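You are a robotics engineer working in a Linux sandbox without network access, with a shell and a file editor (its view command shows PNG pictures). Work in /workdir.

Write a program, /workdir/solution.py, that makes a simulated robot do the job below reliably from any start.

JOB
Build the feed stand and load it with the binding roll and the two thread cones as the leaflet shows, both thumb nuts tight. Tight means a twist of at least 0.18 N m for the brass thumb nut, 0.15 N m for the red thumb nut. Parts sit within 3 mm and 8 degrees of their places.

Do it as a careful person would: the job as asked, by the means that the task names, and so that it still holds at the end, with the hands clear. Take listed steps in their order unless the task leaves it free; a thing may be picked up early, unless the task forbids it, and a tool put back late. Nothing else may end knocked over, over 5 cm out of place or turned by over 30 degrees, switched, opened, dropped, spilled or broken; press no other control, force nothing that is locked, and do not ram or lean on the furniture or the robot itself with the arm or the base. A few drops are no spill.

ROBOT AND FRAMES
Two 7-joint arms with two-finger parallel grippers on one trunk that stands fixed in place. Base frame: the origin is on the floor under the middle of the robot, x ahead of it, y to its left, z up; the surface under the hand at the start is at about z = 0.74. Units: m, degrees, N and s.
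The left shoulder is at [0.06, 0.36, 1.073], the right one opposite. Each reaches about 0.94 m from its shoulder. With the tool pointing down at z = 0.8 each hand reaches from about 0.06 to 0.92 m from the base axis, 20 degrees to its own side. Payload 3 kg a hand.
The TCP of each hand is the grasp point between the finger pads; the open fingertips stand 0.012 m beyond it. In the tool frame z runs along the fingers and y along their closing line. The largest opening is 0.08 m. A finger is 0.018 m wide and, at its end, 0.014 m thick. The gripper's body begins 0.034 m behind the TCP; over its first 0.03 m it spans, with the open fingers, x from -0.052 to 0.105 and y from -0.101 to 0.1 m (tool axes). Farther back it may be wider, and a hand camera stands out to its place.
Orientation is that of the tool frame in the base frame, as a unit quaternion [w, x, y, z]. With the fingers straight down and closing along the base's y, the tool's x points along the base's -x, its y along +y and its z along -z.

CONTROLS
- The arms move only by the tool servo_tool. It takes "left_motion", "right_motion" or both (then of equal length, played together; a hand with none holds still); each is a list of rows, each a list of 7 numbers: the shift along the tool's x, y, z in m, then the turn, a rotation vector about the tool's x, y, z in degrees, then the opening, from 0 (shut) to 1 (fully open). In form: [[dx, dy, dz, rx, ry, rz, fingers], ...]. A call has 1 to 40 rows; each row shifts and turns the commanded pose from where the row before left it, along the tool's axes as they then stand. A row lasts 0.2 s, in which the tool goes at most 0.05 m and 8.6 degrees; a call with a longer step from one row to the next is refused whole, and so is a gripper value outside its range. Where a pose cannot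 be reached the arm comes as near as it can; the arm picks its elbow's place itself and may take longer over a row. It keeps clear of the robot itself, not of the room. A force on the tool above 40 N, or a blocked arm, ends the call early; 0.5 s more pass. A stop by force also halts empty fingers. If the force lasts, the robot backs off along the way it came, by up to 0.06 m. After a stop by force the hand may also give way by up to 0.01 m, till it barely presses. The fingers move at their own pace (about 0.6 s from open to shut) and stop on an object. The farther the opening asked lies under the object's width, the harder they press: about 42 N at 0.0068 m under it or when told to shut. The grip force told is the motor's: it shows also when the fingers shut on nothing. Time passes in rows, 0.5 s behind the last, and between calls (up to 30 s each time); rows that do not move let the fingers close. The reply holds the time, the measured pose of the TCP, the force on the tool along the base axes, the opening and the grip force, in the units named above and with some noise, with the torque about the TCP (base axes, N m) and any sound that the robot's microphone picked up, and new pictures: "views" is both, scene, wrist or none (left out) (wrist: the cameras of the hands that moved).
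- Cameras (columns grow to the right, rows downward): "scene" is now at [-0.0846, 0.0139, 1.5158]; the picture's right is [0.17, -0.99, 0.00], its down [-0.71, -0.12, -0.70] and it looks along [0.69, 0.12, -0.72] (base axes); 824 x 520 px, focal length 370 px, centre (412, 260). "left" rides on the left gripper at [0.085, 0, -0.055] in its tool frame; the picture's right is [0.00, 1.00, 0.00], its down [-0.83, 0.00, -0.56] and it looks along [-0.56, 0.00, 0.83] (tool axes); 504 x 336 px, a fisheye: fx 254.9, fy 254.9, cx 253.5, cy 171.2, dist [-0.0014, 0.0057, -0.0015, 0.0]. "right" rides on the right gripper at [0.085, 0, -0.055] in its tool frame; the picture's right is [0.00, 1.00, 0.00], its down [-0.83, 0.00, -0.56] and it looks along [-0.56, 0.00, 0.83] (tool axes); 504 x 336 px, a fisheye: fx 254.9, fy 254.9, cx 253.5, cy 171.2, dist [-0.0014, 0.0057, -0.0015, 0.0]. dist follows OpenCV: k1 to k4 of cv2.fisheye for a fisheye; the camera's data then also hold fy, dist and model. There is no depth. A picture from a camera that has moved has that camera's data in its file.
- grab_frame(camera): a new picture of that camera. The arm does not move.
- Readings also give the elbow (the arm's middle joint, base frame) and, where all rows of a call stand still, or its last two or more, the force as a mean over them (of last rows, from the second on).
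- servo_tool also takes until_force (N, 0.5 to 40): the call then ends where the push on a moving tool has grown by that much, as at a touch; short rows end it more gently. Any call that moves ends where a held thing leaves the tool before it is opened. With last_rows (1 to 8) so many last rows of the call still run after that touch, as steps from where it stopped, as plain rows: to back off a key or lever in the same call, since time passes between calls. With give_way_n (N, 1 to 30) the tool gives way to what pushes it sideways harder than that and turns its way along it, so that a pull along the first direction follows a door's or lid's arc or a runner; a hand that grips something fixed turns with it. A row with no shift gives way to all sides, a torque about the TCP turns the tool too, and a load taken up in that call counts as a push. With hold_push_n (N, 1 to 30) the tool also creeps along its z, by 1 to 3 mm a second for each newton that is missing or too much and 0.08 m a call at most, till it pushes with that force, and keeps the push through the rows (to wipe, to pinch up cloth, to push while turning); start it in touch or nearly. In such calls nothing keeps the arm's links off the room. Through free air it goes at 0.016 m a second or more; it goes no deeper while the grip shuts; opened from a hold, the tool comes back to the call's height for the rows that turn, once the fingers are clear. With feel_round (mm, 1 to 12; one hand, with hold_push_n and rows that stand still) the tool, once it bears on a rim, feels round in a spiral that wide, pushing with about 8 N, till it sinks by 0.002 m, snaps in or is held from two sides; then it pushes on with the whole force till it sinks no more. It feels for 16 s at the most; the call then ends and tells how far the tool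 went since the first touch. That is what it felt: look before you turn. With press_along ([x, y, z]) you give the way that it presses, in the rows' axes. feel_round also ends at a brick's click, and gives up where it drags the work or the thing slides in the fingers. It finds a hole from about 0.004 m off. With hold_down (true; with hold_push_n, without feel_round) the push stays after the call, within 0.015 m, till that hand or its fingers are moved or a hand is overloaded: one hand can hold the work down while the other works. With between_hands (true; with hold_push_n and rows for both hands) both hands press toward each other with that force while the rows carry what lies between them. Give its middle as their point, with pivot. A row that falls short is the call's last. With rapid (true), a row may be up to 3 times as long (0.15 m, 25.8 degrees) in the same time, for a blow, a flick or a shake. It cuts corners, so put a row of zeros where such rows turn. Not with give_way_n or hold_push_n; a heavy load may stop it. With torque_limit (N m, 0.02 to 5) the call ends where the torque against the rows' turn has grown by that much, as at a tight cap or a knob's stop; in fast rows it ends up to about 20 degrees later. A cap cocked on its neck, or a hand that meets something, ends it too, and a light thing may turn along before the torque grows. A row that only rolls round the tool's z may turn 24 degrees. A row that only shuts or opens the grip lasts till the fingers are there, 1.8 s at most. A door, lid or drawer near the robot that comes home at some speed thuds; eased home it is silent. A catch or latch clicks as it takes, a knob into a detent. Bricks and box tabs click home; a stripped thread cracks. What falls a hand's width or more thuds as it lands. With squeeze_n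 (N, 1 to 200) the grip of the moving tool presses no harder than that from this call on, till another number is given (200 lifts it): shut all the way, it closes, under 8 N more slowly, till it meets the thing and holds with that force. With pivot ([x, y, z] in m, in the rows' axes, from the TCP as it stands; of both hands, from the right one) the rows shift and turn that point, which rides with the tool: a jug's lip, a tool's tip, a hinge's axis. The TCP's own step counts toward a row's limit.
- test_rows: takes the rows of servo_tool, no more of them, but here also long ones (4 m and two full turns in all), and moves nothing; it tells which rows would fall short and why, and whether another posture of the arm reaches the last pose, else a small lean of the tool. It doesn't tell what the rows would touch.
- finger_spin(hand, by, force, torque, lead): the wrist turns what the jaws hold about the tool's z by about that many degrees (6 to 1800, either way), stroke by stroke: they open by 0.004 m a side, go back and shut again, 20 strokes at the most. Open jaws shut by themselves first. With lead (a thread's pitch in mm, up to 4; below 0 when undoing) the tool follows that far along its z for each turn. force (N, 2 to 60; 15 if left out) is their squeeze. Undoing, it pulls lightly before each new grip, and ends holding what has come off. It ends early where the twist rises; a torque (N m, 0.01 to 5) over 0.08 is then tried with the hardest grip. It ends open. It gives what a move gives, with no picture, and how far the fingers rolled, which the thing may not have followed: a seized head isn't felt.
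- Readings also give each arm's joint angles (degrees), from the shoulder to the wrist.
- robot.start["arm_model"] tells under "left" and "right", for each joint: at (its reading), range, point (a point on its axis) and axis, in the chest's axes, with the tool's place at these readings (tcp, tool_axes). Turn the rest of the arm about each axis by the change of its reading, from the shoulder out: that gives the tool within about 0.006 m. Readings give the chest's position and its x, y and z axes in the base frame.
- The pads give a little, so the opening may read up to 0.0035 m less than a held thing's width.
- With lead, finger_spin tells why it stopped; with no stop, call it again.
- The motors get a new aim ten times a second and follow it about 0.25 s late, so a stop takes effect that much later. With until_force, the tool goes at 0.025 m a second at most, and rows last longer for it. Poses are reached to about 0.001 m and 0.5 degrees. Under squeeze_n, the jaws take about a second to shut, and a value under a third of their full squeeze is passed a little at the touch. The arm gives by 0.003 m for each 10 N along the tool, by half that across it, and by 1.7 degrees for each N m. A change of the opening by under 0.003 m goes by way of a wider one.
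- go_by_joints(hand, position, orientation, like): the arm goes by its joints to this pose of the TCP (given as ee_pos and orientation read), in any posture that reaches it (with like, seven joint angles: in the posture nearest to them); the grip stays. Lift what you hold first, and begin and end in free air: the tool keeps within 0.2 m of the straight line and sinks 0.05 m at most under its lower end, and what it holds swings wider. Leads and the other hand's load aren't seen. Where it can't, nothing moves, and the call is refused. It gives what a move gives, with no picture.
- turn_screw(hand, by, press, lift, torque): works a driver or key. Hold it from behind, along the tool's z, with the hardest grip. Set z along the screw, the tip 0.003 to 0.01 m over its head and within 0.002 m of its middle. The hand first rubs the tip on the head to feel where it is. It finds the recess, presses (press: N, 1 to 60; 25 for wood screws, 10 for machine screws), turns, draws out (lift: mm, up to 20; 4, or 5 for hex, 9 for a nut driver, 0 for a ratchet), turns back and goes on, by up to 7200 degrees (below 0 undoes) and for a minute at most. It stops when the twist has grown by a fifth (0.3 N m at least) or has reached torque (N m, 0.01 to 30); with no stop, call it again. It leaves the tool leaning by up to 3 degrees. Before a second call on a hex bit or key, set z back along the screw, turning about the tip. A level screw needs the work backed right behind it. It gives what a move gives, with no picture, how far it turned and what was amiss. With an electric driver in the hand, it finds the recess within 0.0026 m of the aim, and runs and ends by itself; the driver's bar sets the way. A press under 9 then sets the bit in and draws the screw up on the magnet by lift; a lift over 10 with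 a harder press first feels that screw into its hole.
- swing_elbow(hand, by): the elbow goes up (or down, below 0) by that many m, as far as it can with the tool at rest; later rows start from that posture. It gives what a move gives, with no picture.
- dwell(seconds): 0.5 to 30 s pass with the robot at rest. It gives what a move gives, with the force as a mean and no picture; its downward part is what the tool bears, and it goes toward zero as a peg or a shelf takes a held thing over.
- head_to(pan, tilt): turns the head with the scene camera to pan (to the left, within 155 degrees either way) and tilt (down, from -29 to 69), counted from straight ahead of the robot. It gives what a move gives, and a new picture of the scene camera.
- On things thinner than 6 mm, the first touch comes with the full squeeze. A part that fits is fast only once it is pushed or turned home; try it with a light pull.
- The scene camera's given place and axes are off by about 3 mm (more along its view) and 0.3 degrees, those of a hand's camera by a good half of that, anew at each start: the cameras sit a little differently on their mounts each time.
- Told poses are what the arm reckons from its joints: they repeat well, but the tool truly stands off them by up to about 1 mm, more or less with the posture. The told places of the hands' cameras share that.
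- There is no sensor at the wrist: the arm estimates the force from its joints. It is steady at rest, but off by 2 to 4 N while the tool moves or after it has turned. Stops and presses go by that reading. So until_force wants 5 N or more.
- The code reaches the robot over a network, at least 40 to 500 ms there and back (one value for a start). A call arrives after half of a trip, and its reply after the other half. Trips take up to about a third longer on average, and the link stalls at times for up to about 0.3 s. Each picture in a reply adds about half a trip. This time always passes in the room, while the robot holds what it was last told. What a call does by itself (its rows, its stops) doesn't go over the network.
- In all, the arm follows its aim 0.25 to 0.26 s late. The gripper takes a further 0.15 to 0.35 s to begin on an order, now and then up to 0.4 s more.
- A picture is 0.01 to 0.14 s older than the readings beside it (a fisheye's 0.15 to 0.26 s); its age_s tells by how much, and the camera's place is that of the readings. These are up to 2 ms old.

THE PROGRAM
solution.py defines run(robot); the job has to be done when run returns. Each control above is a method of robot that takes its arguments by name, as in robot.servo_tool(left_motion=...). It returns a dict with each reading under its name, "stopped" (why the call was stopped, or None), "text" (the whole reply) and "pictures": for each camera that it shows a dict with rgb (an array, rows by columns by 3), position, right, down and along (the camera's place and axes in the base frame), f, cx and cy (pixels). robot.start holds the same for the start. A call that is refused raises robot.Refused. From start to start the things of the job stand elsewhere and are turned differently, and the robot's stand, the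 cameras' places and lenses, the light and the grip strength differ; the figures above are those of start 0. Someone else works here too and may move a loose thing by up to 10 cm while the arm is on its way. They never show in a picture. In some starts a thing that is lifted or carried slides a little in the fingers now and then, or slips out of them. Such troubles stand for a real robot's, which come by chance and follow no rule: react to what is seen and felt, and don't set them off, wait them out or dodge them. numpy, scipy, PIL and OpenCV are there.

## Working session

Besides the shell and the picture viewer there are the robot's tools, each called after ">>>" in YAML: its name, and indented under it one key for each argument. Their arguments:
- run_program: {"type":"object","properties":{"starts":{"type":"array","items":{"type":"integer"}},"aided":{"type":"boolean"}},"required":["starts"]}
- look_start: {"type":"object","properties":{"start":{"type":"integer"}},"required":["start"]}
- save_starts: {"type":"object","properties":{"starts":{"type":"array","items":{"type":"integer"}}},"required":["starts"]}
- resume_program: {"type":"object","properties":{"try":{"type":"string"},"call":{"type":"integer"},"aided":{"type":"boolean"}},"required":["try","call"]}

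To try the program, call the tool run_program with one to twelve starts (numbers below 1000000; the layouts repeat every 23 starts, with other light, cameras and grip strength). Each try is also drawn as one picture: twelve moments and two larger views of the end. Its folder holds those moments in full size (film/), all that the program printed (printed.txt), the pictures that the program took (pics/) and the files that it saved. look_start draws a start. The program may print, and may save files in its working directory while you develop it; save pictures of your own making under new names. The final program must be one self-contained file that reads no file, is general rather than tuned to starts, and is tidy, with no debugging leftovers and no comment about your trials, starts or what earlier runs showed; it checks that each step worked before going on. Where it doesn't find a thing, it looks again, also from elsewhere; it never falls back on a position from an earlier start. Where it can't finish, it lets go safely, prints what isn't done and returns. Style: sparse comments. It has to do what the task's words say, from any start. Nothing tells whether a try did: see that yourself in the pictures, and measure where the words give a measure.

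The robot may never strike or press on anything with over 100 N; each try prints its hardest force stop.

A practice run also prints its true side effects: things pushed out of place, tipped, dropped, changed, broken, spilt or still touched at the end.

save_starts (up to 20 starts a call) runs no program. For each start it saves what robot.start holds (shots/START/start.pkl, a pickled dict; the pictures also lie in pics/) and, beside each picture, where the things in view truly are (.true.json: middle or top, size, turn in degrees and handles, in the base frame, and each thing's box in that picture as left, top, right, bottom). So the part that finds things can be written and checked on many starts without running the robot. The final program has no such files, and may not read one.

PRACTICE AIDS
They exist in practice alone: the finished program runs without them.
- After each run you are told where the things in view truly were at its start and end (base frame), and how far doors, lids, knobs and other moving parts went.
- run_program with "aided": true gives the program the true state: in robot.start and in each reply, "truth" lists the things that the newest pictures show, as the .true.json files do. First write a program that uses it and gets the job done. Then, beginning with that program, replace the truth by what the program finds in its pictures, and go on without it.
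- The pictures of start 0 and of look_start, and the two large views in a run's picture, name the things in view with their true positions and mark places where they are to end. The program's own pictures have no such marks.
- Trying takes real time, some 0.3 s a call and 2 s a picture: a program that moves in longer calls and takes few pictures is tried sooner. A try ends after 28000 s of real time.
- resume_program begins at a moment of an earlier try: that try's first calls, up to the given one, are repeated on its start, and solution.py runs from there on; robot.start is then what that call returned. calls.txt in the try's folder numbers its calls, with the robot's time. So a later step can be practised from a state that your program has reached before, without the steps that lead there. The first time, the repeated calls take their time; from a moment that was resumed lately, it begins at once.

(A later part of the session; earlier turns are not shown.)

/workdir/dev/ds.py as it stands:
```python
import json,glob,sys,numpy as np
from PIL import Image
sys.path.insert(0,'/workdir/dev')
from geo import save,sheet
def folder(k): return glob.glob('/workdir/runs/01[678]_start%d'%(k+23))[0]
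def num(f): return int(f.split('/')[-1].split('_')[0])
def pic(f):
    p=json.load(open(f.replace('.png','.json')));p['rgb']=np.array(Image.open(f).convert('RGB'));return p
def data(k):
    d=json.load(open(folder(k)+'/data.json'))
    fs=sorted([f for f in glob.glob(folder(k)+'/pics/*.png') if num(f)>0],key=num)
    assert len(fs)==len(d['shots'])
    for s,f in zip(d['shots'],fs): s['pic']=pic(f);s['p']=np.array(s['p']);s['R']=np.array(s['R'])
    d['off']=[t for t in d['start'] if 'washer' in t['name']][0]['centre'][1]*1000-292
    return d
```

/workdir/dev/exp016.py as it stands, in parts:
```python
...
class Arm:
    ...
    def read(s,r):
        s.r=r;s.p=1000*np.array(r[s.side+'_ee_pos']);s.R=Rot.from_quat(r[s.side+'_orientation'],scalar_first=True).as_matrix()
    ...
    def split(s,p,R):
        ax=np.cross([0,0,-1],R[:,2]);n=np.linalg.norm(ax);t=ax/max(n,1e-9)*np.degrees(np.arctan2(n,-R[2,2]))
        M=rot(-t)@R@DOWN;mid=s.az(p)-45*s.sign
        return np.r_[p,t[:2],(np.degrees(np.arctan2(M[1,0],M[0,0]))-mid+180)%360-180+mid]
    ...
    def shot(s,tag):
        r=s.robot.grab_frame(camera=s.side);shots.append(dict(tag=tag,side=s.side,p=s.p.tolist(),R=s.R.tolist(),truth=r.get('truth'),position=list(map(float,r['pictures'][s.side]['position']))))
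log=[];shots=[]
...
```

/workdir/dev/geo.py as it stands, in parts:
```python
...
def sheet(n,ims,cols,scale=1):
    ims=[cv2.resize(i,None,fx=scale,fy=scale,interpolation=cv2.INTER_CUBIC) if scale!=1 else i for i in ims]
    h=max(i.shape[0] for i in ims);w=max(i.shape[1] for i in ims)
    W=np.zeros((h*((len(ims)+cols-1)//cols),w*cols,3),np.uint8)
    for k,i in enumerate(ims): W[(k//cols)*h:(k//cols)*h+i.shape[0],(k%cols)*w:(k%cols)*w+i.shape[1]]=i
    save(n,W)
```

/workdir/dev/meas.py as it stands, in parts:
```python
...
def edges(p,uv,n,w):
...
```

```bash
mkdir -p /workdir/src; cd /workdir; cat > src/a_geometry.py <<'E'
"""Builds the feed stand from the kit on the table. Lengths are in mm and angles in degrees."""
import cv2
import numpy as np
from scipy.spatial.transform import Rotation

UP = np.array([0., 0., 1.])
DOWN = np.diag([-1., 1., -1.])


# ---------------------------------------------------------------- geometry

def turn(x=0., y=0., z=0.):
    return Rotation.from_rotvec([x, y, z], degrees=True).as_matrix()


def pose(place=(0, 0, 0), axes=np.eye(3)):
    T = np.eye(4)
    T[:3, :3], T[:3, 3] = axes, place
    return T


def apply(T, points):
    return np.asarray(points, float) @ T[:3, :3].T + T[:3, 3]


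def shifted(T, by):
    return pose(T[:3, 3] + by, T[:3, :3])


def raised(T, by):
    return shifted(T, by * UP)


def unit(v):
    return v / np.maximum(np.linalg.norm(v, axis=-1, keepdims=True), 1e-9)


def dot(a, b):
    return (a * b).sum(-1)


def angle(a, b):
    return np.degrees(np.arccos(np.clip(dot(a, b), -1, 1)))


def swing(a, b):
    """Rotation vector of the shortest turn from direction a to direction b."""
    return unit(np.cross(a, b) + [1e-7, 0, 0]) * angle(a, b)


def tilt(T):
    return angle(T[:3, 2], UP)


def heading(v):
    return np.degrees(np.arctan2(v[1], v[0]))


def apart(a, b):
    return np.hypot(a[0] - b[0], a[1] - b[1])


def grid(*axes):
    return np.stack(np.meshgrid(*axes, indexing='ij'), -1).reshape(-1, len(axes))


def ramp(x, zero, one):
    return np.clip((x - zero) / (one - zero), 0, 1)


def hidden(points, eye, columns):
    """Which points lie behind upright cylinders (x, y, radius, bottom, top), seen from the eye."""
    if not len(columns):
        return np.zeros(len(points), bool)
    ray = (eye - points)[:, None]
    rise = np.where(abs(ray[..., 2]) < 1e-3, 1e-3, ray[..., 2])
    a, b = ((columns[:, k] - points[:, None, 2]) / rise for k in (3, 4))
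    first, last = np.maximum(np.minimum(a, b), 0), np.minimum(np.maximum(a, b), 1)
    to, flat = columns[:, :2] - points[:, None, :2], ray[..., :2]
    along = np.clip(dot(to, flat) / (dot(flat, flat) + 1e-9), first, last)
    return ((first < last) & (np.linalg.norm(to - along[..., None] * flat, axis=2) < columns[:, 2])).any(1)

E
cat > src/b_shapes.py <<'E'

# ---------------------------------------------------------------- shapes

RED, ORANGE, YELLOW, GREEN, BLUE, WOOD, BLACK, WHITE, STEEL, MAT, ANY = range(11)


class Shape:
    """A body of turned and square pieces, with its origin in the middle of its foot.

    edges: place, direction, normals of the two faces, colour. skin: place, normal, colour.
    """

    def __init__(self):
        self.edges, self.skin = np.zeros((0, 13)), np.zeros((0, 7))
        self.walls, self.slabs = [], np.zeros((0, 5))
        self.round = True

    def _add(self, name, colour, *columns):
        rows = np.hstack(np.broadcast_arrays(*columns)).reshape(-1, 3 * len(columns))
        setattr(self, name, np.vstack([getattr(self, name), np.c_[rows, np.full(len(rows), colour)]]))

    def turned(self, colour, *profile, at=(0, 0)):
        """Adds a piece by its (radius, height) profile, from the top outward and down."""
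        profile, centre = np.array(profile, float), np.r_[at, 0]
        steps = np.diff(profile, axis=0)
        normals = unit(np.c_[-steps[:, 1], steps[:, 0]])

        def spokes(count):
            a = (np.arange(count) + 0.5) * 2 * np.pi / count
            return np.c_[np.cos(a), np.sin(a), 0 * a]

        for k, (r, z) in enumerate(profile[1:-1]):
            out = spokes(int(np.clip(3 * r, 16, 72)))
            faces = [out * n[0] + UP * n[1] for n in normals[k:k + 2]]
            self._add('edges', colour, centre + out * r + UP * z, np.cross(UP, out), *faces)
        for a, b, n in zip(profile, profile[1:], normals):
            length = np.linalg.norm(b - a)
            if n[0] > -0.5 and length > 2.5:
                for r, z in np.linspace(a, b, int(length / 20) + 3)[1:-1]:
                    out = spokes(12)
                    self._add('skin', colour, centre + out * r + UP * z, out * n[0] + UP * n[1])
            if n[0] > 0.5:
                if length > 5:
                    self.walls.append((centre, a, b, n, colour))
                cuts = np.linspace(a, b, int(length / 22) + 2)
                for top, foot in zip(cuts, cuts[1:]):
                    self.slabs = np.vstack([self.slabs, [*at, max(top[0], foot[0]), foot[1], top[1]]])
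        self.round &= not any(at)
        return self

    def square(self, colour, width, length, foot, top, at=(0, 0), hole=False):
        centre, half, e = np.r_[at, (foot + top) / 2], np.array([width, length, top - foot]) / 2, np.eye(3)
        for k in range(3):
            i, j = (k + 1) % 3, (k + 2) % 3
            run = np.linspace(-0.85, 0.85, int(np.clip(half[k] / 2, 5, 36)))[:, None] * e[k]
            for a, b in grid([-1, 1], [-1, 1]):
                place, faces = centre + half * (run + a * e[i] + b * e[j]), [a * e[i], b * e[j]]
                if not hole:
                    self._add('edges', colour, place, e[k], *faces)
                elif faces[0][2] + faces[1][2] > 0:
                    self._add('edges', colour, place, e[k], UP, UP - sum(faces))
            if not hole and min(half[i], half[j]) * 15 > max(half[i], half[j]):
                spots = grid(*[np.linspace(-0.6, 0.6, int(np.clip(half[m] / 15, 2, 6))) for m in (i, j)]) @ e[[i, j]]
                for a in (-1, 1):
                    self._add('skin', colour, centre + half * (spots + a * e[k]), a * e[k])
        if not hole and width < 50:
            cuts = np.linspace(foot, top, int((top - foot) / 22) + 2)
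            self.slabs = np.vstack([self.slabs] + [[*at, width / 2, a, b] for a, b in zip(cuts, cuts[1:])])
        self.round = False
        return self

    def outline(self, eye):
        """Edges seen from the eye: place, direction, outward side (zero for a crease), colour."""
        place, run, one, two, colour = np.split(self.edges, [3, 6, 9, 12], axis=1)
        sight = unit(eye - place)
        front = np.c_[dot(one, sight), dot(two, sight)] > 0.02
        across = unit(np.cross(run, sight))
        out = across * np.sign(dot(across, one + two))[:, None] * ~front.all(1, keepdims=True)
        found = [np.hstack([place, run, out, colour])[front.any(1)]]
        for centre, a, b, n, colour in self.walls:
            to = eye - centre
            reach = (a[0] - n[1] / n[0] * (to[2] - a[1])) / max(np.hypot(*to[:2]), 1e-6)
            if abs(reach) < 0.95:
                for side in np.arctan2(to[1], to[0]) + np.array([-1, 1]) * np.arccos(reach):
                    out = np.array([np.cos(side), np.sin(side), 0])
                    ends = [centre + out * r + UP * z for r, z in (a, b)]
                    line = np.linspace(*ends, int(np.clip(abs(a[1] - b[1]) / 2.5, 5, 24)) + 2)[1:-1]
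                    rest = np.r_[unit(ends[0] - ends[1]), out * n[0] + UP * n[1], colour]
                    found.append(np.c_[line, np.tile(rest, (len(line), 1))])
        return self._unhidden(np.vstack(found), eye)

    def surface(self, eye):
        return self._unhidden(self.skin[dot(self.skin[:, 3:6], unit(eye - self.skin[:, :3])) > 0.25], eye)

    def _unhidden(self, rows, eye):
        lifted = rows[:, :3] + 1.5 * unit(eye - rows[:, :3])
        return rows[~hidden(lifted, eye, self.slabs * [1, 1, 0.87, 1, 1])]

    def columns(self, T):
        """Upright cylinders that enclose the body at this pose."""
        s, c = np.sin(np.radians(tilt(T))), abs(T[2, 2])
        half, r = (self.slabs[:, 4] - self.slabs[:, 3]) / 2, self.slabs[:, 2]
        middle = apply(T, np.c_[self.slabs[:, :2], self.slabs[:, 3] + half])
        rise = r * s + half * c
        return np.c_[middle[:, :2], np.hypot(r, half * s), middle[:, 2] - rise, middle[:, 2] + rise]

    @property
    def height(self):
        return self.slabs[:, 4].max()

    @property
    def radius(self):
        return (np.hypot(*self.slabs[:, :2].T) + self.slabs[:, 2]).max()

    def rested(self, place, axes, level):
        """The pose with its middle over a place and its lowest point on a level."""
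        T = pose(np.r_[place[:2], 0] - axes[:, 2] * self.height / 2, axes)
        return raised(T, level - apply(T, self.edges[:, :3])[:, 2].min())


def ring(colour, hole, radius, height):
    return Shape().turned(colour, (hole, height - 2), (hole, height), (radius, height), (radius, 0), (hole, 0), (hole, 2))


def flange(colour, hub, flat, height):
    return Shape().turned(colour, (4.7, height - 2), (4.7, height), (flat, height), (hub, height - hub + flat), (hub, 3),
                          (60, 3), (60, 0), (4.7, 0))


def cone(colour):
    return (Shape().turned(colour, (12, 84), (17.5, 84), (26, 8), (22, 3))
            .turned(ANY, (9.5, 88), (9.5, 90), (12, 90), (12.3, 84)).turned(ANY, (22, 3), (22, 0), (19, 0), (19, 2)))


def pin():
    return Shape().turned(STEEL, (0, 84), (3.4, 84), (4, 83), (4, 1), (3.4, 0), (0, 0))


def mast():
    return Shape().square(STEEL, 12, 12, 0, 168).turned(STEEL, (0, 180.5), (3, 180.5), (3, 168))


def spring():
    return Shape().turned(STEEL, (0, 16), (8, 16), (8, 0), (0, 0))

E
cat > src/c_vision.py <<'E'

# ---------------------------------------------------------------- pictures

def hand_pieces(opening):
    """Corners of the fingers and the palm in the tool frame."""
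    finger = np.array([(0, 12), (14, 12), (0, -6), (16, -6), (12, -34), (29, -24), (29, -34)], float)
    fingers = [np.array([(x, side * (opening / 2 + y), z) for y, z in finger for x in (-9.5, 9.5)]) for side in (-1, 1)]
    return fingers + [grid([-23, 23], np.linspace(-101, 101, 15), [-34, -60])]


def sample(image, pixels):
    flat = pixels.reshape(-1, pixels.shape[-2], 2).astype(np.float32)
    found = cv2.remap(image, flat[..., 0], flat[..., 1], cv2.INTER_LINEAR)
    return found.reshape(pixels.shape[:-1] + image.shape[2:])


class View:
    """A picture of a hand's camera, with its colours taken relative to the mat."""

    def __init__(self, picture, tool, opening, mount, mat_colour=None):
        u, _, v = np.linalg.svd(np.array([picture[k] for k in ('right', 'down', 'along')], float).T)
        self.told = pose(1000 * np.array(picture['position']), u @ v)
        self.mount, self.tool = mount, tool
        self.focal, self.lens = np.array([picture['f'], picture['fy']]), picture['dist']
        self.centre = np.array([picture['cx'], picture['cy']]) - 0.5
        rgb = np.asarray(picture['rgb'], np.float32)
        self.clear = np.zeros(rgb.shape[:2], np.float32)
        cv2.circle(self.clear, self.centre.astype(int).tolist(), 272, 1, -1)
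        self.clear[:3] = self.clear[-3:] = self.clear[:, :3] = self.clear[:, -3:] = 0
        for corners in hand_pieces(opening):
            hull = cv2.convexHull(self.project(apply(tool, corners)).astype(np.int32))
            cv2.fillConvexPoly(self.clear, hull, 0)
            cv2.polylines(self.clear, [hull], True, 0, 5)
        logs = np.log(cv2.GaussianBlur(rgb, (0, 0), 0.8) + 8)
        self.mat_colour = self._mat_colour(logs, mat_colour)
        self.image = np.sqrt(cv2.GaussianBlur(rgb, (0, 0), 0.6) + 8) * np.exp(-self.mat_colour / 2)
        self.colours = self._classes(logs - self.mat_colour)

    @property
    def camera(self):
        return self.told @ self.mount

    @property
    def eye(self):
        return self.camera[:3, 3]

    def project(self, points):
        camera = self.camera
        q = (points - camera[:3, 3]) @ camera[:3, :3]
        r = np.hypot(q[..., 0], q[..., 1]) + 1e-9
        a = np.arctan2(r, q[..., 2])
        bent = a * np.polyval([*self.lens[::-1], 1], a * a)
        return self.centre + self.focal * q[..., :2] * (bent / r)[..., None]

    def slopes(self, points):
        """Pixels of the points, and how they move with each coordinate."""
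        pixels = self.project(points[:, None] + 0.1 * np.eye(4, 3, -1))
        return pixels[:, 0], 10 * (pixels[:, 1:] - pixels[:, :1])

    def shows(self, points):
        return sample(self.clear, self.project(points)) > 0.9

    def _mat_colour(self, logs, before):
        spots = grid(np.arange(560, 870, 8.), np.arange(-340, 450, 8.), [MAT_TOP])
        spots = spots[self.shows(spots)]
        if len(spots) < 50:
            return before if before is not None else np.median(logs.reshape(-1, 3), 0)
        seen = sample(logs, self.project(spots))
        colour = np.median(seen, 0) if before is None else before
        for _ in range(3):
            off = seen - colour
            alike = (np.ptp(off, axis=1) < 0.07) & (abs(off[:, 1]) < 0.45)
            if alike.sum() > 30:
                colour = np.median(seen[alike], 0)
        return colour

    def _classes(self, logs):
        red, blue, light = logs[..., 0] - logs[..., 1], logs[..., 2] - logs[..., 1], logs.max(2)

        def near(r, b, reach):
            return ramp(np.hypot(red - r, blue - b), 1.25 * reach, 0.75 * reach)

        grey = near(0.02, 0.03, 0.16)
        plain = (near(0, 0, 0.07) * (abs(light) < 0.4) * self.clear).astype(np.float32)
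        around = cv2.blur(plain * light, (71, 71)) / (cv2.blur(plain, (71, 71)) + 0.03)
        mat = near(0, 0, 0.11) * ramp(abs(light - around), 0.35, 0.15)
        blue_base, wood = near(-0.21, 0.25, 0.17), near(0.23, -0.23, 0.17)
        maps = [ramp(red, 0.5, 0.7) * ramp(blue, -0.45, -0.3),
                near(0.52, -0.7, 0.25),
                ramp(blue, -0.45, -0.65) * ramp(red + 0.5 * blue, 0.15, 0.0),
                ramp(red, -0.2, -0.35) * ramp(blue, -0.05, -0.2),
                blue_base,
                wood,
                ramp(light, -0.5, -0.75) * near(0.02, 0.05, 0.3),
                grey * ramp(light - around + 3 * red, 0.1, 0.3),
                near(0.02, 0.05, 0.2) * (1 - mat),
                mat,
                np.full_like(red, 0.5)]
        return np.vstack(maps).astype(np.float32)

    def colour(self, pixels, classes):
        """How well the pixels match their colour classes."""
        rows = np.clip(pixels[..., 1], 0, len(self.clear) - 1) + classes * len(self.clear)
        return sample(self.colours, np.stack([pixels[..., 0], rows], -1))

    def features(self, shape, T, others, kind='outline'):
        """The shape's outline or surface points that this picture shows, in the base frame."""
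        rows = getattr(shape, kind)(apply(np.linalg.inv(T), self.eye))
        count = len(rows)
        rows[:, :3] = apply(T, rows[:, :3])
        for k in range(3, rows.shape[1] - 1, 3):
            rows[:, k:k + 3] = rows[:, k:k + 3] @ T[:3, :3].T
        if count:
            rows = rows[self.shows(rows[:, :3]) & ~hidden(rows[:, :3], self.eye, others)]
        return rows, len(rows) / max(count, 1)


def edge_frames(view, rows):
    """Pixels, slopes and image normals of outline points, and which of them border the body."""
    pixels, slopes = view.slopes(rows[:, :3])
    run = unit(np.einsum('ni,nij->nj', rows[:, 3:6], slopes))
    normals = run[:, ::-1] * [1, -1]
    outward = dot(normals, np.einsum('ni,nij->nj', rows[:, 6:9], slopes))
    return pixels, slopes, normals * np.where(outward < 0, -1, 1)[:, None], outward != 0


def likeness(shape, T, views, others, shifts=np.zeros((1, 3))):
    """How well the shape matches the pictures at each shift of its pose, from 0 to about 1."""
    total, weight = np.zeros(len(shifts)), 0.1
    for view in views:
        rows, share = view.features(shape, T, others)
        skin, _ = view.features(shape, T, others, 'surface')
        skin = skin[skin[:, 6] != ANY]
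        if share < 0.3 or not len(skin):
            continue
        rows = rows[::len(rows) // 100 + 1]
        pixels, slopes, normals, rim = edge_frames(view, rows)
        pixels = pixels + np.einsum('si,nij->snj', shifts, slopes)
        inner, outer = pixels - 1.5 * normals, pixels + 1.5 * normals
        step = np.linalg.norm(sample(view.image, inner) - sample(view.image, outer), axis=2)
        border = (view.colour(inner, rows[:, 9]) - view.colour(outer, rows[:, 9])) * rim
        pixels, slopes = view.slopes(skin[:, :3])
        filled = view.colour(pixels + np.einsum('si,nij->snj', shifts, slopes), skin[:, 6])
        score = ramp(step, 0.03, 0.2).mean(1) + border.sum(1) / max(rim.sum(), 1) + filled.mean(1)
        trust = share * min(1, 250 / np.linalg.norm(T[:3, 3] - view.eye))
        total, weight = total + trust * score / 2.5, weight + trust
    return total / weight


def search(shape, T, views, others, span, step):
    """The best match within a level square around the pose."""
    line = np.arange(-span, span + 0.01, step)
    shifts = grid(line, line, [0])
    scores = likeness(shape, T, views, others, shifts)
    return scores.max(), shifted(T, shifts[scores.argmax()])


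def edge_offsets(view, rows, window):
    """How far the nearest fitting edge lies from each outline point, in pixels along its normal."""
    pixels, slopes, normals, rim = edge_frames(view, rows)
    steps = np.arange(-window - 2, window + 2.01, 0.5)
    line = pixels[:, None] + steps[:, None] * normals[:, None]
    aside = (normals[:, ::-1] * [1, -1])[:, None]
    profile = sum(sample(view.image, line + k * aside) for k in (-1, 0, 1)) / 3
    slope = np.linalg.norm(profile[:, 4:-2] - profile[:, 2:-4], axis=2)
    own = view.colour(line, rows[:, 9:])
    inner, outer = own[:, :-6], own[:, 6:]
    fitting = 0.15 + np.where(rim[:, None], inner * (1 - 0.7 * outer), inner * outer)
    steps = steps[3:-3]
    peaks = np.zeros(slope.shape, bool)
    peaks[:, 1:-1] = (slope[:, 1:-1] >= slope[:, 2:]) & (slope[:, 1:-1] > slope[:, :-2])
    best = (peaks * np.sqrt(slope) * fitting * np.exp(-(steps / window) ** 2)).argmax(1).clip(1, len(steps) - 2)
    n = np.arange(len(rows))
    before, peak, after = (slope[n, best + k] for k in (-1, 0, 1))
    offsets = steps[best] + (0.25 * (before - after) / np.minimum(before - 2 * peak + after, -1e-6)).clip(-0.5, 0.5)
    weights = peaks[n, best] * ramp(peak, 0.012, 0.06) * ramp(fitting[n, best], 0.1, 0.5) * np.where(rim, 1, 0.5)
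    return offsets, weights, np.einsum('nij,nj->ni', slopes, normals)


def refine(shape, T, views, others, spread, mount=None, windows=(4, 3, 2, 2, 1.5)):
    """Fits the pose to the edges in the pictures, and with it the camera's mount if one is given.

    spread: how far the pose may be off in x, y, z and about them. Also gives the share of edges that fit.
    """
    spread = np.r_[spread, [2, 2, 2, 0.4, 0.4, 0.4] if mount is not None else []]
    prior, moved, share = np.diag(1 / np.maximum(spread, 1e-3) ** 2), np.zeros(len(spread)), 0
    for window in windows:
        middle, found = apply(T, UP * shape.height / 2), []
        for view in views:
            rows, _ = view.features(shape, T, others)
            if len(rows) < 8:
                continue
            offsets, weights, by_place = edge_offsets(view, rows, window)
            by = [by_place, np.radians(np.cross(rows[:, :3] - middle, by_place))]
            if mount is not None:
                axes = view.camera[:3, :3]
                by += [-by_place @ axes, -np.radians(np.cross(rows[:, :3] - view.eye, by_place)) @ axes]
            found.append(np.column_stack([offsets, weights, *by]))
        if not found:
            return T, 0
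        offsets, weights, by = np.split(np.vstack(found), [1, 2], axis=1)
        change = np.zeros(len(spread))
        for _ in range(6):
            misses = offsets - by @ change[:, None]
            trust = weights / (1 + (misses / (0.25 * window)) ** 2)
            change = np.linalg.solve(by.T @ (trust * by) + prior, (by.T @ (trust * offsets))[:, 0] - prior @ moved)
        share = np.mean((abs(misses) < 0.8) & (weights > 0.1))
        moved += change
        T = pose(middle + change[:3], turn(*change[3:6])) @ shifted(T, -middle)
        if mount is not None:
            mount[:] = mount @ pose(change[6:9], turn(*change[9:]))
    return T, share

E
cat > dev/lib.py <<'E'
import sys,glob,os
sys.path.insert(0,'/workdir/dev')
from ds import *
for _f in sorted(glob.glob('/workdir/src/[a-z]_*.py')): exec(compile(open(_f).read(),_f,'exec'))
MAT_TOP=752
NONE=np.zeros((0,5))
def views_of(d):
    out={}
    for side in ('left','right'):
        mount=np.eye(4);col=None;out[side]=[]
        for s in d['shots']:
            if s['side']!=side: continue
            v=View(s['pic'],pose(s['p'],s['R']),80,mount,col);col=v.mat_colour;v.rgb=s['pic']['rgb'];v.tag=s['tag'];out[side].append(v)
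    return out
def overlay(v,items,others=NONE,size=320,box=None,pad=8):
    R=[v.features(sh,T,others)[0] for sh,T in items];R=np.vstack(R)
    if not len(R): return np.zeros((size,size,3),np.uint8)
    uv=v.project(R[:,:3]);b=uv if box is None else v.project(box)
    c=(b.min(0)+b.max(0))/2;h=(b.max(0)-b.min(0)).max()/2+pad;k=size/2/h
    M=np.array([[-k,0,size/2+k*c[0]],[0,-k,size/2+k*c[1]]])
    im=cv2.warpAffine((255*(v.rgb/255.)**0.7).astype(np.uint8),M,(size,size),flags=cv2.INTER_CUBIC)
    for q,r in zip(uv@M[:,:2].T+M[:,2],R): cv2.circle(im,tuple(int(a) for a in np.round(q)),1,(255,0,255) if r[6:9].any() else (0,255,255),-1)
    return im
PAL=np.array([(255,0,0),(255,140,0),(255,255,0),(0,200,0),(0,80,255),(150,100,50),(0,0,0),(255,255,255),(255,0,255),(120,160,150)],float)
def classes(v):
    m=v.colours.reshape(11,*v.clear.shape)[:10].copy();m[8]*=0.6;m[9]*=0.5
    im=np.where((m.max(0)>0.3)[...,None],PAL[m.argmax(0)],70)*(0.4+0.6*v.clear[...,None])
    return im.astype(np.uint8)[::-1,::-1]
E
python - <<'E'
import sys; sys.path.insert(0,'/workdir/dev')
from lib import *
import time
ims=[]
for k,side,i in ((0,'left',0),(12,'right',1),(16,'right',3),(18,'left',7)):
    d=data(k);t=time.time();V=views_of(d);v=V[side][i];print(time.time()-t,v.image.dtype)
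    ims+=[v.rgb[::-1,::-1],classes(v)]
sheet('a',ims,4)
E
```

```text
1.3138782978057861 float32
1.3552806377410889 float32
0.9772665500640869 float32
0.9630348682403564 float32
```

View /workdir/pics/a.png

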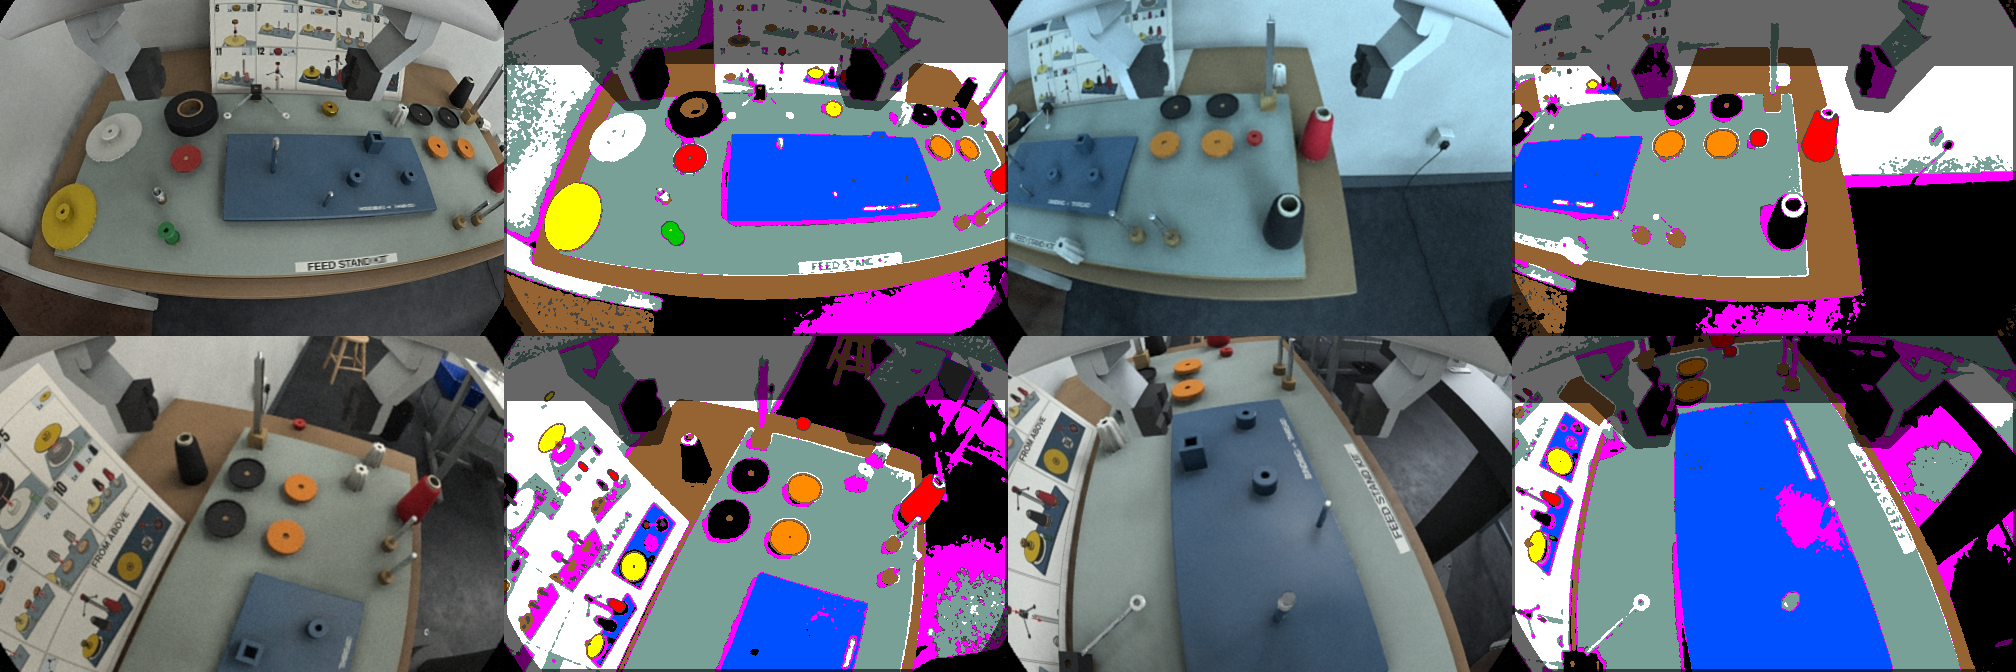

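```bash
cd /workdir; ls; ls src dev
```

```text
dev
pics
runs
shots
solution.py
src
start0
dev:
col.py
ds.py
exp009.py
exp016.py
fing.pkl
geo.py
lib.py
m1.py
m2.py
m3.py
m4.py
m5.py
meas.py
motion.py
nut1.py
nut2.py

src:
a_geometry.py
b_shapes.py
c_vision.py
```

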